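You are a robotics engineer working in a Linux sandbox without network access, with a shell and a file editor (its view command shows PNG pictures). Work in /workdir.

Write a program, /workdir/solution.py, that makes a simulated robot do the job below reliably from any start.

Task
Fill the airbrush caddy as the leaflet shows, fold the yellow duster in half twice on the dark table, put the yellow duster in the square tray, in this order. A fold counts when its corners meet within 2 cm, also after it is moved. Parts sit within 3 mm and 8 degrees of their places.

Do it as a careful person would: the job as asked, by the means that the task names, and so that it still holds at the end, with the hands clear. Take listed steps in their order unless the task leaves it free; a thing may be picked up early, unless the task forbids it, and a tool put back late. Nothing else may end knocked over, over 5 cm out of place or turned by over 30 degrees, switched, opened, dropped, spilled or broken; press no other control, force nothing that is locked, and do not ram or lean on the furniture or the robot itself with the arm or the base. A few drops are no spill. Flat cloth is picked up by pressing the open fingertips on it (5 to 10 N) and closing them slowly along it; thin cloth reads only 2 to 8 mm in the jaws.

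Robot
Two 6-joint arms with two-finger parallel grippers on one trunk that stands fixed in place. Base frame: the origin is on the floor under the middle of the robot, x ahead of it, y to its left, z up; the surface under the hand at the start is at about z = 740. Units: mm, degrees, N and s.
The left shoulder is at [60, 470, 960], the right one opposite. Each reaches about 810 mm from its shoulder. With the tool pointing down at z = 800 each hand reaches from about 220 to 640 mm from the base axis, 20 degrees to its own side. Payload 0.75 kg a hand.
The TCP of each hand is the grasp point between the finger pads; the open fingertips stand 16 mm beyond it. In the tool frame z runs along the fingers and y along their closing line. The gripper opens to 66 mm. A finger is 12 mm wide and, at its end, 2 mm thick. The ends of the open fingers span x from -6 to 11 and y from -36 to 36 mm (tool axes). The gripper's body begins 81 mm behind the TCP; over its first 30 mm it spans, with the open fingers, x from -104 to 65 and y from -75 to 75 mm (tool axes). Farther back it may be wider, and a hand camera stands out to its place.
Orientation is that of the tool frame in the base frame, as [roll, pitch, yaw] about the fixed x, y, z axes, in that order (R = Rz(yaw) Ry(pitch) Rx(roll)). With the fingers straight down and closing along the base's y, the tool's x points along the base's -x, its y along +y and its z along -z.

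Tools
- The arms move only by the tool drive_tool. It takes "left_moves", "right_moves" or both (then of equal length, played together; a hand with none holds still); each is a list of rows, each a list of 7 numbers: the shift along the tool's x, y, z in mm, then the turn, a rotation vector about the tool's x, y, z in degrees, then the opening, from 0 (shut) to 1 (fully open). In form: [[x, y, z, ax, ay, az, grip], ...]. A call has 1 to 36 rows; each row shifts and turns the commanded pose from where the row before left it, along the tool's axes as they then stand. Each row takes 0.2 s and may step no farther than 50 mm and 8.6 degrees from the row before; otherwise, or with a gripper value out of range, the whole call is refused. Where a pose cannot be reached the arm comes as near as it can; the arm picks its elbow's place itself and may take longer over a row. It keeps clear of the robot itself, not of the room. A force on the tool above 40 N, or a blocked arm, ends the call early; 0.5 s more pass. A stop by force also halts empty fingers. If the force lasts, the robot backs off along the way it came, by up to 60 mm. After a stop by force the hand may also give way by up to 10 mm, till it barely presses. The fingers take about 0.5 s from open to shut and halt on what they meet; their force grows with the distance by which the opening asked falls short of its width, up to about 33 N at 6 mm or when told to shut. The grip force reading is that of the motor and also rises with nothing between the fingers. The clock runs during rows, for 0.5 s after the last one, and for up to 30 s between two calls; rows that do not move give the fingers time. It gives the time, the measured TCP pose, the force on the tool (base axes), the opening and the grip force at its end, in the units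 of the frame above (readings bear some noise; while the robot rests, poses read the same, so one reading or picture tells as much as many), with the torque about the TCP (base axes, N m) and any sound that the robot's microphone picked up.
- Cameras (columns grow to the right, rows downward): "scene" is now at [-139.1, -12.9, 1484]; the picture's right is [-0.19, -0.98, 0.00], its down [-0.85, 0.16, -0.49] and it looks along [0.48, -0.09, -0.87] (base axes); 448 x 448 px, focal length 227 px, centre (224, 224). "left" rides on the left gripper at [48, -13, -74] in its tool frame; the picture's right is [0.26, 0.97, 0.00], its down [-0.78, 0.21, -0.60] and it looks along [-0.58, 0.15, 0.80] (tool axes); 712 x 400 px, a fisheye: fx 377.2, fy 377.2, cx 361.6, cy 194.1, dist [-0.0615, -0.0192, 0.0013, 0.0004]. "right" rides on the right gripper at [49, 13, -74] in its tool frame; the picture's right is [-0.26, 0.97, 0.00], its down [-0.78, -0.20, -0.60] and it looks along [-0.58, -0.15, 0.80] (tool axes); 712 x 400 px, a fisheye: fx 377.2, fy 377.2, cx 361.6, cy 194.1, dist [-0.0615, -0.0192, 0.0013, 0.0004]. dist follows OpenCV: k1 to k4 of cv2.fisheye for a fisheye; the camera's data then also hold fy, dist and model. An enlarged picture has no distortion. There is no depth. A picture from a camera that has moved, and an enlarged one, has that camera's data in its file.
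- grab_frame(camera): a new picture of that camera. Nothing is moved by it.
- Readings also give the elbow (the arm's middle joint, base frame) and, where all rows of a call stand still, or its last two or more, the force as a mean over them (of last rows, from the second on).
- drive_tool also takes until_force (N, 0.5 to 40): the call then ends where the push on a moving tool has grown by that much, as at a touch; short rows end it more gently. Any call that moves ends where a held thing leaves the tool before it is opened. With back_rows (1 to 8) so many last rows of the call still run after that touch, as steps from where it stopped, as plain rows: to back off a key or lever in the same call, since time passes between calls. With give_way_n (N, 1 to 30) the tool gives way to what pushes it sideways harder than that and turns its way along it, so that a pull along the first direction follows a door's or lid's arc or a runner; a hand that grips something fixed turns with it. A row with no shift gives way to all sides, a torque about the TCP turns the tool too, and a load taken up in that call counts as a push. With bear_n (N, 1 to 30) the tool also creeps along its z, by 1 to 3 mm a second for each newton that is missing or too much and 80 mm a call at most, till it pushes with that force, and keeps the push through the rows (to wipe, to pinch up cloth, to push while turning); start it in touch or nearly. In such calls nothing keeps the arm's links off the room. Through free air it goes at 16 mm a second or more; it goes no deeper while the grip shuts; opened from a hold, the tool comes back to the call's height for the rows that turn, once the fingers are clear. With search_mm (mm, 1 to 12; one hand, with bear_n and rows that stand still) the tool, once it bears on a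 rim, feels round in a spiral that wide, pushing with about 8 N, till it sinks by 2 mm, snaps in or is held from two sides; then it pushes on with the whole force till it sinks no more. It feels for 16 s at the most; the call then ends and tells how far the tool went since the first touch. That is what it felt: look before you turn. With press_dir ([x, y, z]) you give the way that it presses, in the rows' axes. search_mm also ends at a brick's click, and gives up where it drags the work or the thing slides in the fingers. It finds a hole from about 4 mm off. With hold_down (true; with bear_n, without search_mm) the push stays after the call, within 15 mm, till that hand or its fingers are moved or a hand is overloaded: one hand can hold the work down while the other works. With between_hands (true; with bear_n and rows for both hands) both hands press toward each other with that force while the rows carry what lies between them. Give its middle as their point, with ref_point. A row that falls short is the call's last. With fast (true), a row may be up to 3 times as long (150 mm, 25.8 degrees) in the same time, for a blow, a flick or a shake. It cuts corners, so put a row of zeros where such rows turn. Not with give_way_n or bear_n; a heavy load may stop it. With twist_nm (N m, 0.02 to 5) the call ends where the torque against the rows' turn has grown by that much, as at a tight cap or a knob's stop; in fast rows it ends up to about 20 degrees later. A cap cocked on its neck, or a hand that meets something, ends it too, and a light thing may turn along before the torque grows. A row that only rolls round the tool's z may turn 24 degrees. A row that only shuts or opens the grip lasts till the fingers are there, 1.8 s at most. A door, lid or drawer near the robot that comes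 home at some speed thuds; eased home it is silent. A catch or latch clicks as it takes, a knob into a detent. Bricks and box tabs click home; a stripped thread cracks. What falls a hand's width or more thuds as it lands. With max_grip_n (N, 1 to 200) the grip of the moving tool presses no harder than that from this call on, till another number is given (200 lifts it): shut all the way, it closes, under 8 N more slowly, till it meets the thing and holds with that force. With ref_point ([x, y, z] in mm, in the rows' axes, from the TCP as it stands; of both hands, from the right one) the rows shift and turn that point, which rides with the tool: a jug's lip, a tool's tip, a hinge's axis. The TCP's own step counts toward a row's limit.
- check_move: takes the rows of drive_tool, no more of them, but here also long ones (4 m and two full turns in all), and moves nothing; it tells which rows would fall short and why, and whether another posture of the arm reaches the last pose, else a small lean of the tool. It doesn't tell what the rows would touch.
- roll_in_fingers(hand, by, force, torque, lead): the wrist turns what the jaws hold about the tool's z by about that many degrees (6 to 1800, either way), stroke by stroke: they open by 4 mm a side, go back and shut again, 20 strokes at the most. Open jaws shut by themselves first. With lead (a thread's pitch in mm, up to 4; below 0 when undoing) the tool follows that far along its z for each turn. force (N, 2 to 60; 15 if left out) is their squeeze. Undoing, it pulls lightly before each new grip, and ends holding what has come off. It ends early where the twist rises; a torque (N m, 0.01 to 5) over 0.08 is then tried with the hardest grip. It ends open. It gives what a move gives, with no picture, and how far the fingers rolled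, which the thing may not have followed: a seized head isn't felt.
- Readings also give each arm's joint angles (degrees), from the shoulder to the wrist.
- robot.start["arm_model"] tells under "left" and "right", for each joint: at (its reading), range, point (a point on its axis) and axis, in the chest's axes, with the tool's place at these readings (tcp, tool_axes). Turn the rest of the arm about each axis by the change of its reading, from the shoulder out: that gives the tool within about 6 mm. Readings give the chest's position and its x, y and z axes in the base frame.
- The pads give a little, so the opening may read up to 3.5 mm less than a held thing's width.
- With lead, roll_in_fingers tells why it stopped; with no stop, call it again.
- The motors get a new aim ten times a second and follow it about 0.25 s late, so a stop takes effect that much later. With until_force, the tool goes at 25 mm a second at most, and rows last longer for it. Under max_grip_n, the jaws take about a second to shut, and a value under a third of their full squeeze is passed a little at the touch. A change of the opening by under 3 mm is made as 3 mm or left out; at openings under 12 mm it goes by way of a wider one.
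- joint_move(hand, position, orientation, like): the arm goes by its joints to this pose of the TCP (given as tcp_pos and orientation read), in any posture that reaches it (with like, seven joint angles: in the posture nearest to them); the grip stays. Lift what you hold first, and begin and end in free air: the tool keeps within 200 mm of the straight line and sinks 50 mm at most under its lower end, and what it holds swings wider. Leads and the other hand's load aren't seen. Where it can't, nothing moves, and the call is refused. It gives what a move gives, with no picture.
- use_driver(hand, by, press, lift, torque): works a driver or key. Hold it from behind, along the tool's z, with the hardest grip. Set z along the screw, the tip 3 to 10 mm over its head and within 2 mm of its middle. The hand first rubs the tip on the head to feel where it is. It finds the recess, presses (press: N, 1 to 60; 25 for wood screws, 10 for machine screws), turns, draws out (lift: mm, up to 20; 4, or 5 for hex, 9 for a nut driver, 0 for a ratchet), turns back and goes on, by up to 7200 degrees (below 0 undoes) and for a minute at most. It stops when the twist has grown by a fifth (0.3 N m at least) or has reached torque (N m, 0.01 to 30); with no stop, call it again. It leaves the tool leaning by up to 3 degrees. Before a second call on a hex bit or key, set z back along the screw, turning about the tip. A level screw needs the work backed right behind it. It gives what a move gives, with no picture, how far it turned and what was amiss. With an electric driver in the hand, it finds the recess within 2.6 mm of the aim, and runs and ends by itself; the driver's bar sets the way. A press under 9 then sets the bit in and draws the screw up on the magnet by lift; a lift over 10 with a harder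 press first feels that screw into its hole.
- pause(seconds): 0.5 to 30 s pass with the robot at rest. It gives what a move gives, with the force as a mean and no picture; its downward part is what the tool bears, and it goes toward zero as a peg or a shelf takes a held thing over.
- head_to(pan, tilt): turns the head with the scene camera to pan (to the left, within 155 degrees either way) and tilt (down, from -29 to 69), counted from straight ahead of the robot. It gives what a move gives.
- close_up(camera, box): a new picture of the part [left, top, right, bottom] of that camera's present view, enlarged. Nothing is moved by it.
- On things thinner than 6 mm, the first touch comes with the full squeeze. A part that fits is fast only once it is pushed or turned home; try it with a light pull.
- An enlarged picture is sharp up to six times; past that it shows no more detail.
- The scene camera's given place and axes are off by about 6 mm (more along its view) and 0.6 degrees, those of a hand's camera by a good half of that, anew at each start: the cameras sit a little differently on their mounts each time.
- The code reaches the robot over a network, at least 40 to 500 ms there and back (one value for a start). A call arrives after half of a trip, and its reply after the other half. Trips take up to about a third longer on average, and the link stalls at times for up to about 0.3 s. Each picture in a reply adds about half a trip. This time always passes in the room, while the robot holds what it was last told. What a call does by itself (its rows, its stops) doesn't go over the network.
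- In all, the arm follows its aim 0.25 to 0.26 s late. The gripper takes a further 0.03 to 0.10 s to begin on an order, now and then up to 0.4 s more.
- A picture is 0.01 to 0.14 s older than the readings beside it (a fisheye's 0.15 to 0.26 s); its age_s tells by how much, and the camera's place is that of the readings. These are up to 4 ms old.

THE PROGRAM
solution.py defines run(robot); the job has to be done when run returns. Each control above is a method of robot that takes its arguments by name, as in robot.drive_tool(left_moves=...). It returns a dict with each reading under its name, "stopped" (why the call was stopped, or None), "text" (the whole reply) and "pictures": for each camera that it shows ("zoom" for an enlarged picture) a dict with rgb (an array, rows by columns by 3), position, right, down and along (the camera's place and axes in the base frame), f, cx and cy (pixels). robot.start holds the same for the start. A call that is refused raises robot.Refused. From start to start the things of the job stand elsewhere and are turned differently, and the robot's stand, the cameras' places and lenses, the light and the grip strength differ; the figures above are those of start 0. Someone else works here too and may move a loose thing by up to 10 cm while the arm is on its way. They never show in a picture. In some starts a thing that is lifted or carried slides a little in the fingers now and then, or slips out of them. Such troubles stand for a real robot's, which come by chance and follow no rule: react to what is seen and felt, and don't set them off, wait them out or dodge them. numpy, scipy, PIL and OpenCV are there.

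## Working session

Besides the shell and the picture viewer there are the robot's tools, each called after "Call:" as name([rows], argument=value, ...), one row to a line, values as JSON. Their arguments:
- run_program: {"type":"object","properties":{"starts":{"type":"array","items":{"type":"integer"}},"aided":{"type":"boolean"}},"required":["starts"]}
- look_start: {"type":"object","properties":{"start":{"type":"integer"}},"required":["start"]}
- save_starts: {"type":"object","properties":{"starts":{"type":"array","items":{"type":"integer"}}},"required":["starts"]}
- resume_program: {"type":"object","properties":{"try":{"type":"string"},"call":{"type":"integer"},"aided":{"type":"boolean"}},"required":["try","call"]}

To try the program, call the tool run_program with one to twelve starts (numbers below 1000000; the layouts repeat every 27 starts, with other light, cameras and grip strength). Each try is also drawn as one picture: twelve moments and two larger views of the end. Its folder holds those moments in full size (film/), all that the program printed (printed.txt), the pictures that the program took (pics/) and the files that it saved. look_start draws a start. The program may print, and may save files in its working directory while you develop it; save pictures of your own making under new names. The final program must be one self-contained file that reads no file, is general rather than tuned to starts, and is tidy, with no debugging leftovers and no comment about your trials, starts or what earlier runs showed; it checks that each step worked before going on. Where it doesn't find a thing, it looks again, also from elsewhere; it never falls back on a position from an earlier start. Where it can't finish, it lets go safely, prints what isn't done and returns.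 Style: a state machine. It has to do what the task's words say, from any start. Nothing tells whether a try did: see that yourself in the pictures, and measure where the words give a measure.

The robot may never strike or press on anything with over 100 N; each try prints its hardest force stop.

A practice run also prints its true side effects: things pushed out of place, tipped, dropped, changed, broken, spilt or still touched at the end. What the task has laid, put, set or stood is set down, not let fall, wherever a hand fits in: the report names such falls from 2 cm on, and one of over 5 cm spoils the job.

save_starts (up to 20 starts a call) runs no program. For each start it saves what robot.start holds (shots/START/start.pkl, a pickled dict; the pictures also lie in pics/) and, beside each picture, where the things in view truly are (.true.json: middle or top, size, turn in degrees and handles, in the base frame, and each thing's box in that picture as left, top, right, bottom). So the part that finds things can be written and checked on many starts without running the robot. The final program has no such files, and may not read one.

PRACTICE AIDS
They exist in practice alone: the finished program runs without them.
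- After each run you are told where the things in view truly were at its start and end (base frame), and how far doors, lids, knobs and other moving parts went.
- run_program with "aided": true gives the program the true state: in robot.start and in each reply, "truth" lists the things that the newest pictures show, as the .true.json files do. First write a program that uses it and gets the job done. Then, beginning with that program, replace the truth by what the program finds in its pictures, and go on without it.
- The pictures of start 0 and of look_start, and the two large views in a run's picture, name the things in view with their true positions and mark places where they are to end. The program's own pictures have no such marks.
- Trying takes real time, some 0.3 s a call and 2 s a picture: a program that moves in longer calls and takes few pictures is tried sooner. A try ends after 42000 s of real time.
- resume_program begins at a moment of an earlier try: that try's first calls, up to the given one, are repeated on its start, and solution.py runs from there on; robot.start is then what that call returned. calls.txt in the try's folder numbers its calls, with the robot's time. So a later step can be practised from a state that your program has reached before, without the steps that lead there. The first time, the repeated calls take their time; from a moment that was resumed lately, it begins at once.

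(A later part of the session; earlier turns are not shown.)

```bash
cd /workdir; wc src/*.py; cat src/60_parts.py
```

```text
   117    392   2825 src/10_geometry.py
   300   1742  13462 src/20_shapes.py
   340   2227  17447 src/30_vision.py
   385   2567  21031 src/35_scene.py
   387   2303  19508 src/40_arm.py
   322   2331  18205 src/50_plan.py
   294   1824  15612 src/60_parts.py
   381   2751  21835 src/70_cloth.py
   248   1135  11240 src/80_job.py
  2774  17272 141165 total


# ------------------------------------------------------- handling the parts

def frame_round(thing, margin):
    """Points round a thing, to frame a picture."""
    points = carry(thing.T, thing.shape.surface(12)[0])
    return np.concatenate([points + step * margin for step in (X, -X, Y, -Y)])


def frame_at(point, half):
    return point + half * np.array([X + Y, X - Y, Y - X, -X - Y])


def park(world, arm):
    """Take a hand out to its side, where it hides nothing."""
    if not arm.parked:
        goal = pose(pointing(0), (330, 540 * arm.side, 1050))
        if world is None:
            arm.jump(arm.chain.joints(goal))
        else:
            travel(world, arm, goal, arm.WIDEST)
        arm.parked = True


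def withdraw(world, arm):
    """Lift an empty hand straight up from wherever it was left."""
    if arm.T[2, 3] < BOARD_Z + 110:
        way = straight(arm.T, raised(arm.T, BOARD_Z + 110), 0.3)
        way = way[np.cumprod(arm.margin(arm.calibration.joints(way)).min(1) > -1.4) > 0]
        if len(way) and arm.follow(arm.route(way), free=False, expect_stop=True):
            arm.jump(arm.route(way)[-1])


def hover(world, arm, target, distance, turned=0, lean=0):
    """Bring the hand camera over a target, at a distance that is safe for what is known of the arm."""
    heading = bearing(target - arm.chain.shoulder) + turned
    unsure = arm.uncertainty(viewpoint(world, arm, target, distance, heading, lean, 20))
    goal = viewpoint(world, arm, target, distance, heading, lean, min(10 + 3 * unsure, 80))
    travel(world, arm, goal, arm.WIDEST, min(12 + 2 * unsure, 35))


def calibrate(world, arm):
    """Learn how the hand truly lies from views of the caddy and of the fingertips."""
    target = carry(world.caddy.T, (10, 0, Caddy.TOP))
    frame = carry(world.caddy.T, list(itertools.product((-150, 110), (-150, 150), (15,))))
    views, fingertips = 0, False
    for turned, lean in ((0, 10), (50, 10), (-155, -25), (-40, 20), (20, 0), (0, 25)):
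        hover(world, arm, target, 250, turned, lean)
        fingertips = fingertips or arm.find_fingertips()
        view = arm.look(frame)
        if arm.observe(view, world.caddy, world.others()) is not None:
            views, reference = views + 1, board_tones(view, world)
            arm.tones = arm.tones if reference is None else reference
        note('calibrate', arm.name, views, fingertips, arm.tones, arm.calibration.state[:6])  # dev
        if views >= 3 and fingertips:
            break
    if not views:
        raise Trouble(f'the {arm.name} hand does not see the caddy')
    arm.calibrated = True


def calibrate_over_duster(world, arm):
    """Extend what is known of the arm to its postures over the duster."""
    for turned, lean in ((0, 0), (-50 * arm.side, 15)):
        hover(world, arm, world.duster.middle, 260, turned, lean)
        arm.observe(arm.look(world.duster.corners), world.duster.landmark(), world.others())
    arm.knows_duster = True


def weighed(world, view, guess, shift, tilt):
    """A guess at a part's pose, fitted to a close view, with its merit."""
    others, guess = world.others(guess.name), lowered(world, guess, view.eye)
    found = search(guess, view, spread([shift, shift, 1.5], tilt), others)
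    seen = lowered(world, guess.at(found.T), view.eye)
    seen.doubt = spread([2.5, 2.5, 1.5], 2.5)
    seen.merit = merit_of(view, guess.at(found.T), others) - oddness(world, seen)
    if seen.shape is not AIRBRUSH and seen.T[2, 2] < 0.5:
        seen.merit += 0.4 * right_way_up(view, guess.at(found.T), others)
    return seen


def readings_of(world, view, part, earlier):
    """The poses that a close view allows for a part, the best first."""
    if part.shape is AIRBRUSH:
        finder = Finder(view, world)
        finder.find([part.name])
        fresh = [thing for _, thing in sorted(finder.found, key=lambda match: -match[0])[:5]]
    else:
        fresh = [part.at(pose(rotation, part.middle - rotation @ part.shape.middle)) for rotation, _ in attitudes(part.shape)[::2]]
    seen = sorted((weighed(world, view, guess, 4, 8) for guess in fresh + earlier), key=lambda thing: -thing.merit)
    over = [thing.at(thing.T @ pose(turn(X * 180))) if part.shape is AIRBRUSH else end_for_end(thing) for thing in seen[:2]]
    seen += [weighed(world, view, thing, 1.5, 3) for thing in over if part.shape is AIRBRUSH or thing.T[2, 2] > -0.5]
    return sorted((thing for thing in seen if norm(thing.middle - part.middle) < 40), key=lambda thing: -thing.merit)


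def examine(world, arm, name):
    """Find out from close by, and from up to three sides, how a part lies."""
    part, views, best = world.parts[name], [], [world.parts[name]]
    for turned, lean in ((0, 0), (-80 * arm.side, 20), (60 * arm.side, 20)):
        hover(world, arm, part.middle, 130 + part.shape.reach, turned, lean)
        views.append(readings_of(world, arm.look(frame_at(part.middle, part.shape.reach + 22)), part, best[:3]))
        merits = {thing: np.mean([max([0.4] + [other.merit for other in seen if apart(thing, other) < 14]) for seen in views])
                  + thing.merit / 100 for thing in sum(views, [])}
        best = []
        for thing in sorted(merits, key=merits.get, reverse=True):
            best += [thing] * all(apart(thing, other) > 20 for other in best)
        merit, rival = ([merits[thing] for thing in best] + [0, 0])[:2]
        note('  examined', name, merit, rival, *[np.r_[thing.middle, thing.T[:3, 2]] for thing in best[:2]])  # dev
        if merit > 0.85 and (merit - rival) * len(views) > 0.2:
            break
    if merit < 0.7:
        world.disproved.append((name, part.middle))
        raise Trouble(f'the {name} is not where it was seen')
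    world.parts[name] = best[0]


def is_seated(world, arm, name):
    """Whether the hand camera, from one of a few sides, sees a part in its place."""
    part, others = Thing(name, shape_of(name), world.place(name)), world.others(name)
    for turned, lean in ((0, 25), (-60 * arm.side, 20), (50 * arm.side, 0)):
        hover(world, arm, part.middle, 150 + part.shape.reach, turned, lean)
        view = arm.look(frame_at(part.middle, part.shape.reach + 40))
        arm.observe(view, world.caddy, others + [part])
        seen = arm.observe(view, part, others + [world.caddy])
        note('  seated', name, seen and merit_of(view, seen, others + [world.caddy]), seen and np.array(world.error(seen)))  # dev
        if seen is not None and world.fits(seen) and merit_of(view, seen, others + [world.caddy]) > 0.7:
            return True
    return False


def matching_tool(tool, held, goal):
    """The tool pose nearest to `tool` that puts a held part at a goal pose."""
    if held.shape is AIRBRUSH:
        return goal @ inverse(held.T)
    rotation = swing(tool[:3, :3] @ held.T[:3, 2], goal[:3, 2]) @ tool[:3, :3]
    return pose(rotation, goal[:3, 3] - rotation @ held.T[:3, 3])


class Handler:
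    """Carries out one move of a part."""
    SQUEEZE = 30
    DEPTH = Caddy.TOP - Caddy.FLOOR
    # Where beside the hole's middle to aim, try by try: away from the hand camera, and across its view.
    SCATTER = [(0, 0), (0, 0), (1.2, 0), (-1.2, 0), (0, 1.1), (0, -1.1), (2.4, 0), (-2.4, 0)]

    def __init__(self, world, move):
        self.world, self.move, self.arm, self.name = world, move, move.arm, move.part.name
        self.opening = move.width + PLAY

    def run(self):
        self.take()
        self.put()

    def put(self):
        self.bring()
        if self.move.final and self.name in KIT:
            self.seat()
        else:
            self.set_down()
        self.release()

    def sight(self, margin):
        """Look at the part where it is expected, and note where it is."""
        arm, world, expected = self.arm, self.world, self.world.parts[self.name]
        view, others = arm.look(frame_round(expected, margin)), world.others(self.name) + [world.caddy]
        seen = arm.observe(view, expected, others)
        note('  merit', seen and merit_of(view, seen, others), seen and np.array(seen.why), view.balance)  # dev
        if seen is None or view.edge_match(seen, others) < 0.25:
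            raise Trouble(f'the {self.name} is not where it was expected')
        world.parts[self.name] = seen
        return seen

    def rest_of(self, seen):
        """A part as it was seen, but no more than a little off what it rests on."""
        drop = lowered(self.world, seen, self.arm.calibration.camera(self.arm.q)[:3, 3]).middle - seen.middle
        self.world.parts[self.name] = seen.at(shifted(seen.T, unit(drop) * np.clip(norm(drop) - 2, 0, 4) * (drop[2] > 0)))
        return self.world.parts[self.name]

    def take(self):
        arm, world, part = self.arm, self.world, self.move.part
        held = part.at(inverse(self.move.pick) @ part.T)
        unsure = arm.uncertainty(self.move.pick)
        tool, wide = self.move.pick, min(self.opening + 24, arm.WIDEST)
        roomy = self.opening + next((more for more in (8, 4) if world.clearance(tool[None], hand_cloud(arm, self.opening + more), self.name)[0] > 5), 0)
        travel(world, arm, clear_above(world, arm, tool, hand_cloud(arm, wide), least=38 + 3 * unsure), wide)
        tool = matching_tool(tool, held, self.sight(10 + 2 * unsure).T)
        arm.move(shifted(tool, Z * 24), roomy)
        arm.settle(shifted(tool, Z * 24), within=1.5)
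        part = self.sight(8)
        if world.error(part)[0] > 8:
            part = self.rest_of(part)
        tool = matching_tool(tool, held, part.T)
        arm.move(shifted(tool, Z), pace=0.3)
        arm.settle(tool, PAD, within=0.9)
        note('at grasp', unsure, arm.miss(tool, PAD))  # dev
        if norm(arm.miss(tool, PAD)) > 4:
            raise Trouble(f'the fingers do not get round the {self.name}')
        held = part.at(inverse(arm.T) @ part.T)
        arm.follow([arm.q] * 6, 0, False, max_grip_n=self.SQUEEZE)
        note('closed', arm.opening, self.move.width, arm.read('grasp_force'))  # dev
        if abs(arm.opening + 1.5 - self.move.width) > 4:
            arm.set_opening(self.opening)
            raise Trouble(f'the fingers did not close on the {self.name}')
        arm.held = held.at(shifted(held.T, -Y * held.middle[1])) if held.shape is not AIRBRUSH else held
        del world.parts[self.name]

    def inspect(self, doubt):
        """Measure, in one picture, the caddy and how the part sits in the fingers."""
        arm, world = self.arm, self.world
        arm.check_hold(self.move.width)
        load = arm.held.at(arm.T @ arm.held.T)
        frame = frame_round(load, 6)
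        if self.move.final:
            frame = np.vstack([frame, self.move.goal[:3, 3] + [(x, y, 12) for x in (-42, 42) for y in (-55, 55)]])
        view = arm.look(frame)
        if self.move.final and arm.observe(view, world.caddy, world.others() + [load], least=0.4) is None:
            raise Trouble('the caddy is not where it was')
        load = arm.held.at(arm.T @ arm.held.T)
        pad = lever(load.T[:3, 3] - carry(arm.T, PAD))
        doubt = pad @ spread(np.multiply((1, 0.4, 1), doubt), np.multiply((0.6, 2.5, 0.6), doubt), arm.T[:3, :3]) @ pad.T
        others, pads = world.others() + [world.caddy], arm.T @ pose(position=PAD)
        found = search(load, view, doubt, others)
        if found.found < 0.55:
            turned = [search(load.at(pads @ pose(turn(Y * by)) @ inverse(pads) @ load.T), view, doubt + spread(1, 3), others)
                      for by in (0, -12, 12, -24, 24, -38, 38)]
            found = max([found] + [each for each in turned if each.found > found.found + 0.08], key=lambda each: each.found)
        note('in hand', twist_between(arm.held.T, inverse(arm.T) @ found.T), round(found.found, 2), arm.opening)  # dev
        if found.found < 0.35 and self.move.final:
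            raise Trouble(f'the {self.name} is not seen in the fingers')
        if found.found >= 0.35:
            arm.held = load.at(inverse(arm.T) @ found.T)
        if self.move.final and norm(twist_between(self.move.place, self.tool_at(0))[3:]) > 14:
            raise Trouble(f'the {self.name} has turned in the fingers')

    def tool_at(self, height):
        """The tool pose that holds the part this high over its goal."""
        return shifted(matching_tool(self.move.place, self.arm.held, self.move.goal), Z * height)

    def height(self):
        return (self.arm.T @ self.arm.held.T)[2, 3] - self.move.goal[2, 3]

    def bring(self):
        arm, world = self.arm, self.world
        travel(world, arm, clear_above(world, arm, self.tool_at(0), load_cloud(arm)))
        self.inspect(2)

    def seat(self):
        """Line the part up over its hole and lower it to the bottom; where it meets the rim, look and try again."""
        arm, depth = self.arm, self.DEPTH
        way = self.move.goal[:3, 3] - arm.chain.shoulder
        arc = way * (1, 1, 0) * -4.5 * way[2] / norm(way[:2]) ** 2      # how far the shoulder's lift will draw the part in
        for attempt, (farther, aside) in enumerate(self.SCATTER):
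            arm.move(shifted(self.tool_at(depth + 5), arc), pace=0.4)
            self.inspect(1.2 if attempt else 0.7)
            foot, view = arm.held.T[:3, 3], unit(-arm.T[:3, 0] * (1, 1, 0))
            rim = self.move.goal[:3, 3] + Z * depth + view * farther + np.cross(Z, view) * aside
            if angle(arm.T[:3, :3] @ arm.held.T[:3, 2], Z) > 1.8 or norm((rim - carry(arm.T, foot))[:2]) > 6:
                arm.move(shifted(self.tool_at(depth + 5), arc), pace=0.3)
            arm.line_up(foot, rim, 4.5)
            step, short = arm.shoulder_step(foot, rim)
            note('over hole', attempt, short, step[0], self.height() - depth, angle(arm.T[:3, :3] @ arm.held.T[:3, 2], Z))  # dev
            if self.height() > depth - 2:
                lift = np.eye(6)[1] * (step[1] - 6 / arm.levers(arm.q, foot)[2, 1])
                arm.follow(arm.q + np.outer(np.linspace(0, 1, 7)[1:], lift), free=False, relax=True)
            note('entered', self.height(), arm.miss(self.tool_at(0), foot), arm.read('wrist_force'))  # dev
            for beyond in (2, 9):
                if self.height() > 1.5 and (beyond == 2 or self.height() < depth - 3):
                    arm.move(self.tool_at(-beyond), pace=0.15, free=False)
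                    note('bottom', self.height(), arm.miss(self.tool_at(0), foot), arm.read('wrist_force'))  # dev
            if self.height() < 5:
                return
        raise Trouble(f'the {self.name} does not go into its place')

    def set_down(self):
        """Lower the part until it stands."""
        arm = self.arm
        arm.move(self.tool_at(7), pace=0.4)
        self.inspect(0.7)
        arm.move(self.tool_at(3), pace=0.3)
        arm.settle(self.tool_at(2.5), arm.held.T[:3, 3], 0.6 if self.move.final else 1.5)
        arm.move(self.tool_at(-0.5), pace=0.1, free=False)
        note('set down', self.height(), arm.miss(self.tool_at(0), PAD))  # dev

    def release(self):
        """Open the fingers, draw back and see how the part has come to rest."""
        arm, world = self.arm, self.world
        arm.check_hold(self.move.width)
        expected = Thing(self.name, arm.held.shape, world.place(self.name) if self.move.final else self.move.goal)
        arm.follow([arm.q] * 3, np.linspace(self.move.width, self.opening, 3), False)
        arm.held, world.parts[self.name], expected.plain = None, expected, False
        arm.move(clear_above(world, arm, arm.T, hand_cloud(arm, self.opening), least=30), pace=0.25)
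        if self.move.final or (self.name in KIT and expected.T[2, 2] > 0.9):
            self.sight(14)
```

```bash
cd /workdir; cat src/80_job.py
```

```text
# ----------------------------------------------------------------- the job

class Job:
    """The state machine. Each state is a method that gives the next state."""
    PARTS = ['airbrush', *KIT]
    WORK_AREA = [np.array([500, y, BOARD_Z]) for y in (130, -250, 480)]

    def __init__(self, robot):
        self.link = Link(robot)
        self.head, self.arms = Head(self.link), [Arm(self.link, name) for name in ('left', 'right')]
        self.world = self.planner = self.view = None
        self.placed, self.stowed, self.failures, self.undone = [], False, Counter(), []

    def run(self, state):
        while state is not None:
            save_job(self, state.__name__)  # dev
            try:
                state = state()
            except Trouble as trouble:
                note('TROUBLE', state.__name__, trouble)  # dev
                state = self.after(trouble, state)
        self.undone += [f'the {name} is not in the caddy' for name in self.PARTS if name not in self.placed]
        self.undone += ['the duster is not in the tray, folded twice'] * (not self.stowed)
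        if self.undone:
            print('Not done:', '; '.join(dict.fromkeys(self.undone)))

    @property
    def waiting(self):
        """The parts that still have to go in, in the leaflet's order."""
        return [name for name in self.PARTS if name not in self.placed and self.failures[name] < 7]

    def after(self, trouble, state):
        """Count a failure and choose the state that recovers from it."""
        if state == self.fill and self.waiting:
            self.failures[self.waiting[0]] += 1
            return self.free_hands
        self.failures[state.__name__] += 1
        if self.failures[state.__name__] < 5:
            return self.free_hands if self.waiting else self.free_duster
        self.undone.append(str(trouble))
        return None if state == self.finish else self.finish

    def alone(self, arm):
        """Get one arm ready to work, with the other out of its way."""
        for other in self.arms:
            if other is not arm:
                park(self.world, other)
        if not arm.calibrated:
            calibrate(self.world, arm)
            if arm.side < 0 and self.world.duster is not None:
                calibrate_over_duster(self.world, arm)
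        return arm

    def look_over(self, target):
        """A view of the scene camera with both hands out of it."""
        for arm in self.arms:
            park(self.world, arm)
        view = self.head.survey(target)
        balance(view, self.head.tones)
        return view

    def locate_caddy(self):
        for target in self.WORK_AREA:
            view = self.look_over(target)
            try:
                if self.world is not None and self.head.confirms(view, self.world):
                    return view
                caddy = self.head.level(view, find_caddy(view))
            except Trouble:
                continue
            if self.world is None:
                self.world = World(caddy)
                self.planner = Planner(self.world, self.arms)
            self.world.set_caddy(caddy)
            for name in self.placed:
                self.world.parts[name] = self.world.parts[name].at(self.world.place(name))
            reference = board_tones(view, self.world)
            self.head.tones = view.balance = self.head.tones if reference is None else reference
            return view
        raise Trouble('the caddy is not found')

    def survey(self):
        """Find the caddy, the duster and every part that is not yet in its place."""
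        view = self.locate_caddy()
        world = self.world
        try:
            world.duster = Cloth(view)
        except Trouble:
            world.duster = None
        loose = [name for name in self.PARTS if name not in self.placed]
        world.parts = {name: world.parts[name] for name in self.placed}
        for name in loose:
            part = Thing(name, shape_of(name), world.place(name))
            if self.failures[name] and merit_of(view, part, world.others() + [world.caddy]) > 0.85:
                world.parts[name] = part
        world.parts.update(Finder(view, world).find([name for name in loose if name not in world.parts]))
        return self.seek if self.missing() else self.fill

    def missing(self):
        """The parts that are not found, or only faintly after a faint match has proved wrong."""
        parts, misled = self.world.parts, [name for name, _ in self.world.disproved]
        return [name for name in self.waiting if name not in parts or (name in misled and parts[name].merit < 0.85)]

    def seek(self):
        """Look for missing parts to both sides, then from above with a hand camera."""
        world, missing = self.world, self.missing()
        spots = carry(world.caddy.T, [(x, y, 0) for y in (0, -190, 190, -380) for x in (-190, -20)])
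        for index, target in enumerate(self.WORK_AREA[1:] + list(spots)):
            if index < 2:
                view = self.look_over(target)
            else:
                arm = self.alone(self.arms[int(target[1] < -100)])
                hover(world, arm, target, 300)
                view = arm.look(frame_at(target, 130))
            for name, part in Finder(view, world).find(missing).items():
                if name not in world.parts or part.merit > world.parts[name].merit:
                    world.parts[name] = part
            missing = [name for name in missing if name not in world.parts or world.parts[name].merit < 0.8]
            if not missing:
                break
        return self.fill

    def fill(self):
        """Take the next part one move nearer to its place."""
        if not self.waiting:
            return self.review
        name, world = self.waiting[0], self.world
        if name not in world.parts:
            raise Trouble(f'the {name} is not found')
        if not world.parts[name].plain or self.failures[name] >= 2:
            examine(world, self.alone(self.arms[int(world.parts[name].middle[1] < -120)]), name)
        move = self.planner.next_move(world.parts[name], self.failures[name])
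        note('PLAN', name, move.arm.name, move.final, move.cost, move.width, move.pick[:3, 2], move.goal[:3, 3], move.arm.calibration.joints(move.pick), move.arm.calibration.joints(move.place))  # dev
        self.alone(move.arm)
        Handler(world, move).run()
        self.failures[name] += 0.5
        return self.recheck

    def tick_off(self, name):
        self.world.parts[name] = Thing(name, shape_of(name), self.world.place(name))
        self.placed.append(name)

    def recheck(self):
        """Tick the next part off if it was last seen in its place, or near it and a closer look shows it there."""
        for name in self.waiting[:1]:
            part = self.world.parts.get(name)
            note('RESULT', name, part and np.array(self.world.error(part)), part and part.plain)  # dev
            if part is not None and self.world.error(part)[0] < 6:
                if (part.plain and self.world.fits(part)) or is_seated(self.world, self.alone(self.arms[0]), name):
                    self.tick_off(name)
        return self.fill

    def free_hands(self):
        """Put down what a hand still holds and draw it back."""
        for arm in self.arms:
            if arm.held is not None and arm.opening > 5:
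                name = arm.held.name
                arm.move(clear_above(self.world, arm, arm.T, load_cloud(arm), least=5), pace=0.3, free=False)
                Handler(self.world, self.planner.rid(arm, self.failures[name] < 2.5 and not self.failures['free_hands'])).put()
            arm.held = None
            if not arm.parked and self.world is not None:
                withdraw(self.world, arm)
        self.failures['free_hands'] = 0
        if self.world is not None:
            self.recheck()
        return self.survey

    def review(self):
        """See that every part is still in its place, and give those that were left out a second round."""
        view, world = self.locate_caddy(), self.world
        self.failures['review'] += 1
        if self.failures['review'] > 2:
            return self.see_duster
        for name in list(self.placed):
            merit = merit_of(view, world.parts[name], world.others(name) + [world.caddy])
            note('review', name, merit, np.array(world.parts[name].why))  # dev
            if merit < 0.72 and not is_seated(world, self.alone(self.arms[0]), name):
                self.placed.remove(name)
        for name in set(self.PARTS) - set(self.placed):
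            self.failures[name] = min(self.failures[name], 3)
        return self.survey if self.waiting else self.see_duster

    def locate_duster(self):
        """Find the duster, and the tray unless the duster covers it."""
        world = self.world
        for shift in ((-130, -414, 0), (-130, -250, 0), (-100, -600, 0)):
            view = self.look_over(at_height(world.caddy.T[:3, 3] + shift, 0))
            with suppress(Trouble):
                world.duster = Cloth(view)
                if world.tray is None or norm(world.duster.middle - world.tray.middle) > 90:
                    world.tray = find_tray(view)
                seen(self, view)  # dev
                if world.duster.whole:
                    return world.duster
        raise Trouble('the duster and the tray are not seen')

    def see_duster(self):
        """Tell by the duster's outline how far the work on it has got."""
        duster = self.locate_duster()
        in_tray = norm(duster.middle - self.world.tray.middle) < 45
        self.stowed = in_tray and duster.folds == 2
        self.failures[duster.folds] += 1
        note('notch', duster.notch(0), duster.notch(1))  # dev
        if in_tray or duster.folds is None or self.failures[duster.folds] > 5:
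            return self.finish
        if duster.folds == 2 and duster.notch(0) > 20:
            self.undone.append('the corners of the duster do not meet')
        return (self.fold_once, self.fold_again, self.stow)[duster.folds]

    def fold_once(self):
        for arm in self.arms[::-1]:
            if not arm.knows_duster:
                calibrate_over_duster(self.world, self.alone(arm))
        fold_once(self.world, self.head, *self.arms)
        return self.see_duster

    def fold_again(self):
        fold_again(self.world, self.head, self.arms[1])
        return self.see_duster

    def stow(self):
        stow(self.world, self.arms[1])
        return self.see_duster

    def free_duster(self):
        """Lower the duster where a hand still holds it, let go and draw back."""
        for arm in self.arms:
            if not arm.parked:
                if 0.4 < arm.opening < 15 and tips(arm)[2] > TABLE_Z + 30:
                    arm.move(shifted(arm.T, Z * (TABLE_Z + 26 - tips(arm)[2])), pace=0.3, free=False)
        for arm in self.arms:
            if not arm.parked:
                arm.set_opening(44)
                withdraw(self.world, arm)
        return self.see_duster

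    def finish(self):
        for arm in self.arms:
            if arm.held is None:
                park(self.world, arm)
        return None


def run(robot):
    job = Job(robot)
    job.run(job.survey)
```

```bash
cd /workdir/dev; cat nt.sh; ./nt.sh 043_start1710 205 300 230; ls ../runs/043_start1710/ov | sed -n 1,200p | tr '\n' ' ' | cut -c1-3000
```

```text
#!/bin/bash
# nt.sh RUN_start from to
awk -v a=$2 -v b=$3 '{n=substr($1,2)+0; if ($1 ~ /^\[[0-9]+$/) cur=n; if (cur>=a && cur<=b) print}' /workdir/runs/$1/notes.txt | cut -c1-${4:-260}
[206 469s]   search brass hose coupler [-3.71  2.03 -3.27 -2.72  0.41 -0.05] 0.69 75
[206 469s]   merit 0.61 [0.42 0.5  0.24] [ 4.97 -0.04 -0.03]
[208 471s]   search brass hose coupler [-1.15  1.02 -1.18 -0.98 -0.74  0.07] 0.71 75
[208 471s]   merit 0.46 [0.29 0.45 0.21] [ 4.92 -0.04 -0.03]
[211 475s] at grasp 0.42 [ 0.57  0.32 -0.18]
[212 477s] closed 12.6 14.0 21.9
[214 479s]   search caddy [ 3.28 -1.26  2.41  0.06 -0.2   0.03] 0.89 418
[214 479s]   search brass hose coupler [-0.44  0.15 -0.18  0.51  1.66  0.  ] 0.6 84
[214 479s] in hand [ 0.42 -0.23  0.13  0.92  1.47 -0.15] 0.6 12.6
[216 482s]   search caddy [ 0.15  0.29 -0.17  0.11  0.05 -0.  ] 0.89 448
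[216 482s]   search brass hose coupler [-0.04 -0.07 -0.12  0.28  0.3   0.  ] 0.57 86
[216 482s] in hand [-0.01 -0.08  0.12  0.05  0.41 -0.01] 0.57 12.6
[216 482s]   line 0.13 -0.33 5.72 [-0.22  0.61 -0.06  0.12  0.23 -0.03]
[216 482s] over hole 0 0.13 -0.03 5.72 0.34
[217 485s] entered 4.25 [ 4.39 -0.56 -4.25] [-8.6  2.2  1. ]
[218 486s] bottom -2.95 [ 1.48 -0.05  2.95] [-1.2 -0.3  2.7]
[221 490s]   search brass hose coupler [-3.15  3.28 -2.19 -1.73 -2.49 -0.01] 0.63 73
[221 490s]   merit 0.58 [0.36 0.68 0.36] [ 4.87 -0.04 -0.03]
[221 490s] STATE recheck
[221 490s] RESULT brass hose coupler [5.18 3.04] True
[223 494s]   search caddy [-0.22 -0.58 -0.39 -0.07 -0.14  0.03] 0.94 740
[223 494s]   search brass hose coupler [-0.09  0.5  -0.2   1.07 -0.17 -0.01] 0.55 76
[223 494s]   seated brass hose coupler 0.31 [0.32 1.08]
[225 499s]   search caddy [ 1.    1.    0.29  0.13 -0.11  0.06] 0.94 872
[225 499s]   search brass hose coupler [-0.12  0.38  0.69  0.97  0.73  0.  ] 0.49 77
[225 499s]   seated brass hose coupler None None
[227 505s]   search caddy [-0.04 -1.32  0.13 -0.1  -0.01 -0.11] 0.91 982
[227 505s]   search brass hose coupler [-3.89  1.8  -1.27  0.93 -3.07  0.  ] 0.56 76
[227 505s]   seated brass hose coupler 0.36 [5.06 3.2 ]
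[227 505s] STATE fill
[227 505s] PLAN brass hose coupler left True 1.1 14.0 [ 0.09 -0.16 -0.98] [596.19 263.76 759.  ] [ 19.27  51.32  60.03   4.85  61.22 -55.72] [22.78 52.94 56.16 -6.68 63.76 22.75]
[229 513s]   search brass hose coupler [-1.05  1.37  0.3  -0.34  0.78 -0.07] 0.59 73
[229 513s]   merit 0.71 [0.52 0.6  0.34] [ 5.12 -0.04 -0.03]
[232 516s]   search brass hose coupler [-0.27  0.06 -0.39  0.71 -0.36  0.04] 0.59 73
[232 516s]   merit 0.74 [0.53 0.65 0.34] [ 5.07 -0.04 -0.03]
[235 520s] at grasp 0.45 [ 0.27 -0.08  0.53]
[236 523s] closed 12.0 14.0 21.8
[238 528s]   search caddy [ 0.56 -0.71 -0.01  0.03 -0.12  0.06] 0.9 479
[238 528s]   search brass hose coupler [-0.09  0.18  0.85  0.5  -0.77  0.  ] 0.65 80
[238 528s] in hand [-0.02  0.18 -0.85 -0.49 -0.77  0.06] 0.65 12.0
[240 530s]   search caddy [ 0.02  0.1   0.31 -0.02  0.11 -0.08] 0.89 503
[240 530s]   search brass hose coupler [-1.42 -0.   -0.73  0.2   0.8  -0.01] 0.52 84
[240 530s]   search brass hose coupler [-1.67  1.47 -0.73  2.13 -0.41 -0.02] 0.67 88
[240 530s]   search brass hose coupler [-0.18  0.21 -0.02  0.37  1.1   0.07] 0.64 77
[240 530s]   search brass hose coupler [-0.95  0.66 -0.32  0.42 -1.96 -0.07] 0.59 88
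[240 530s]   search brass hose coupler [-0.03 -0.37  0.15 -0.26 -0.58 -0.08] 0.69 68
[240 530s]   search brass hose coupler [ 0.24  0.76 -0.44  0.77 -1.41 -0.3 ] 0.65 82
[240 530s]   search brass hose coupler [-1.08 -0.16  0.2   1.24  1.37  0.49] 0.72 58
[240 530s]   search brass hose coupler [-2.66  1.38  1.31  3.45  4.03 -2.9 ] 0.61 92
[240 530s] in hand [-14.04  -0.15  -3.37  -1.36 -36.64   0.1 ] 0.72 12.0
[240 530s] TROUBLE fill the brass hose coupler has turned in the fingers
[240 530s] STATE free_hands
[243 538s]   search caddy [ 0.45 -0.07  0.8   0.23  0.11  0.22] 0.7 381
[243 538s]   search brass hose coupler [ 0.1  -0.14 -0.23 -0.19  0.77 -0.04] 0.8 55
[243 538s] in hand [ 0.01 -0.09  0.27 -0.69  0.18 -0.36] 0.8 12.0
[245 540s]   search caddy [ 0.32  0.05 -0.11 -0.35 -0.17 -0.15] 0.66 382
[245 540s]   search brass hose coupler [-0.26 -0.15  0.37 -0.43  0.   -0.02] 0.7 56
[245 540s] in hand [ 0.31  0.25 -0.27 -0.01  0.43 -0.01] 0.7 12.0
[245 540s]   line -0.88 -0.33 7.55 [-0.31  0.42  0.16 -0.3   0.01  0.25]
[246 543s]   line -0.14 -0.16 1.53 [ 0.42  0.76  0.39 -0.28  0.02  0.07]
[246 543s] over hole 0 -0.14 -0.02 1.53 0.52
[247 545s] entered 5.06 [ 3.19 -1.22 -5.06] [-5.2  0.7  0.7]
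[248 546s] bottom 0.0 [-1.06 -0.15 -0.  ] [ 0.8 -1.1  1.9]
[251 550s]   search brass hose coupler [-0.03  0.08 -0.49 -0.11  0.91 -0.36] 0.66 67
[251 550s]   merit 0.41 [0.28 0.59 0.4 ] [ 5.27 -0.04 -0.03]
[252 553s] RESULT brass hose coupler [0.49 0.91] True
[252 553s] STATE survey
[260 559s]   search caddy [ 0.21 -0.37  0.15  0.   -0.03 -0.02] 0.98 604
[260 559s] FIND 5 of 5 [] 9 s
[260 559s] STATE fill
[260 559s] PLAN cleaner bottle left True 0.17 30.0 [ 0.13 -0.07 -0.99] [641.07 382.12 759.  ] [ 24.58  23.81 110.52  -2.54  37.64  -7.68] [ 9.43 55.21 48.77 -3.1  68.27 -1.87]
[262 575s]   search cleaner bottle [-1.    1.18  0.02 -0.27  0.58  0.94] 0.93 238
[262 575s]   merit 1.31 [0.8  0.97 0.02] [ 5.12 -0.04 -0.03]
[264 577s]   search cleaner bottle [-0.08  0.1  -0.11 -0.   -0.1   0.07] 0.9 232
[264 577s]   merit 1.3 [0.79 0.82 0.02] [ 5.07 -0.04 -0.03]
[268 582s] at grasp 0.91 [-1.01  0.72  0.41]
[269 585s] closed 28.4 30.0 22.2
[271 590s]   search caddy [ 0.68 -0.31  0.14 -0.13 -0.63 -0.24] 0.85 206
[271 590s]   search cleaner bottle [ 0.22  0.06  0.11  0.24  0.18 -0.08] 0.89 217
[271 590s] in hand [-0.22  0.09 -0.08 -0.2   0.21  0.1 ] 0.89 28.4
[273 592s]   search caddy [ 0.22  0.15 -0.43  0.03 -0.3  -0.12] 0.86 218
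[273 592s]   search cleaner bottle [-0.02 -0.02 -0.03 -0.03  0.05 -0.  ] 0.9 217
[273 592s] in hand [ 0.02 -0.03  0.03  0.04  0.04 -0.  ] 0.9 28.4
[273 592s]   line 0.68 0.41 5.03 [-0.39  0.41  0.28 -0.11  0.21  0.16]
[274 594s]   line -0.59 -0.65 3.64 [-0.34  0.51  0.68  0.09 -0.25 -0.04]
[275 595s]   line 2.09 -0.12 0.87 [ 0.45  0.65  0.76 -0.08  0.17  0.08]
[276 596s]   line -0.27 0.04 4.45 [ 0.42  1.89 -0.16  0.02  0.62 -0.02]
[276 596s] over hole 0 -0.27 0.0 4.45 0.49
[277 598s] entered 5.37 [-0.2  -0.31 -5.37] [ 2.4 -0.9  1.5]
[278 600s] bottom -0.57 [-1.02  0.45  0.57] [10.3 -1.5  1.9]
[281 604s]   search cleaner bottle [ 0.15 -0.15 -0.23  0.08  1.12 -0.52] 0.9 189
[281 604s]   merit 1.15 [0.75 0.97 0.18] [ 5.07 -0.04 -0.03]
[281 604s] STATE recheck
[281 604s] RESULT cleaner bottle [0.85 1.11] True
[281 604s] STATE fill
[281 604s] PLAN green paint bottle left True 1.74 24.0 [-0.4   0.08 -0.91] [642.57 190.12 759.  ] [ 14.39  25.64 113.73  -2.45  64.34   1.99] [  30.31   57.68   49.07  -18.29   52.58 -144.24]
[283 609s]   search green paint bottle [ 0.67  0.83  0.41 -0.22  0.12 -0.03] 0.86 217
[283 609s]   merit 1.41 [0.89 0.84 0.01] [ 5.17 -0.04 -0.03]
[287 613s]   search green paint bottle [ 0.11 -0.11  0.33 -0.02 -0.09 -0.  ] 0.85 213
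[287 613s]   merit 1.39 [0.88 0.86 0.01] [ 5.07 -0.04 -0.03]
[289 616s] at grasp 1.08 [-0.14  0.15  0.39]
[290 619s] closed 22.6 24.0 22.3
[293 630s]   search caddy [ 1.42 -0.38  0.4   0.18 -0.05 -0.06] 0.89 247
[293 630s]   search green paint bottle [ 0.46 -0.06  0.26 -0.12 -0.41  0.01] 0.81 186
[293 630s] in hand [ 0.53  0.06 -0.05 -0.11  0.41 -0.06] 0.81 22.6
[295 632s]   search caddy [ 0.62  0.09  0.36  0.06  0.09 -0.06] 0.88 235
[295 632s]   search green paint bottle [ 0.07 -0.14  0.09 -0.17 -0.07 -0.  ] 0.79 184
[295 632s] in hand [ 0.1   0.14 -0.05 -0.16  0.07 -0.07] 0.79 22.6
[295 632s]   line 0.12 0.8 3.64 [-0.24  0.86  0.1   0.14  0.75 -0.37]
[296 634s]   line 0.36 0.02 3.55 [-0.28  0.84  0.04  0.22  0.36 -0.19]
[296 634s] over hole 0 0.36 0.0 3.55 0.13
[297 636s] entered 6.89 [ 0.95 -0.21 -6.89] [-5.5  4.2  2.2]
[298 637s] bottom -0.61 [-0.98  0.58  0.61] [ 4.4 -2.4  7.3]
009_001.jpg 009_001.pkl 011_002.jpg 012_003.jpg 014_004.jpg 017_005.jpg 019_006.jpg 019_006.pkl 019_007.jpg 019_008.jpg 019_009.jpg 019_010.jpg 019_011.jpg 019_012.jpg 019_013.jpg 019_014.jpg 021_015.jpg 021_015.pkl 021_016.jpg 021_017.jpg 021_018.jpg 021_019.jpg 021_020.jpg 021_021.jpg 021_022.jpg 021_023.jpg 021_024.jpg 024_025.jpg 024_025.pkl 024_026.jpg 024_027.jpg 024_028.jpg 024_029.jpg 024_030.jpg 024_031.jpg 024_032.jpg 024_033.jpg 024_034.jpg 024_035.jpg 026_036.jpg 028_037.jpg 033_038.jpg 033_039.jpg 035_040.jpg 035_041.jpg 042_042.jpg 044_043.jpg 047_044.jpg 051_045.jpg 051_046.jpg 053_047.jpg 053_048.jpg 065_049.jpg 067_050.jpg 070_051.jpg 077_052.jpg 077_053.jpg 079_054.jpg 079_055.jpg 091_056.jpg 093_057.jpg 095_058.jpg 099_059.jpg 099_060.jpg 101_061.jpg 101_062.jpg 107_063.jpg 109_064.jpg 109_065.jpg 109_066.jpg 109_067.jpg 109_068.jpg 109_069.jpg 109_070.jpg 109_071.jpg 109_072.jpg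 109_073.jpg 109_074.jpg 109_075.jpg 109_076.jpg 109_077.jpg 109_078.jpg 109_079.jpg 109_080.jpg 109_081.jpg 109_082.jpg 109_083.jpg 111_084.jpg 111_085.jpg 111_086.jpg 111_087.jpg 111_088.jpg 111_089.jpg 111_090.jpg 111_091.jpg 111_092.jpg 111_093.jpg 111_094.jpg 111_095.jpg 111_096.jpg 111_097.jpg 111_098.jpg 111_099.jpg 111_100.jpg 111_101.jpg 111_102.jpg 111_103.jpg 111_104.jpg 111_105.jpg 114_106.jpg 117_107.jpg 124_108.jpg 126_109.jpg 131_110.jpg 133_111.jpg 135_112.jpg 140_113.jpg 140_114.jpg 142_115.jpg 142_116.jpg 154_117.jpg 156_118.jpg 158_119.jpg 163_120.jpg 163_121.jpg 165_122.jpg 165_123.jpg 177_124.jpg 179_125.jpg 179_126.jpg 179_127.jpg 179_128.jpg 179_129.jpg 179_130.jpg 179_131.jpg 179_132.jpg 179_133.jpg 179_134.jpg 179_135.jpg 179_136.jpg 179_137.jpg 179_138.jpg 179_139.jpg 179_140.jpg 179_141.jpg 179_142.jpg 181_143.jpg 183_144.jpg 188_145.jpg 188_146.jpg 190_147.jpg 190_148.jpg 198_149.jpg 200_150.jpg 200_151.jpg 202_152.jpg 202_153.jpg 204_154.jpg 204_155.jpg 206_156.jpg 208_157.jpg 214_158.jpg 214_159.jpg 216_160.jpg 216_161.jpg 221_162.jpg 223_163.jpg 223_164.jpg 225_165.jpg 225_166.jpg 227_167.jpg 227_168.jpg 229_169.jpg 232_170.jpg 238_171.jpg 238_172.jpg 240_173.jpg 240_174.jpg 240_175.jpg 240_176.jpg 240_177.jpg 240_178.jpg 240_179.jpg 240_180.jpg 240_181.jpg 243_182.jpg 243_183.jpg 245_184.jpg 245_185.jpg 251_186.jpg 260_187.jpg 260_188.jpg 260_188.pkl 262_189.jpg 264_190.jpg 271_191.jpg 271_192.jpg 273_193.jpg 273_194.jpg 281_195.jpg 
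```

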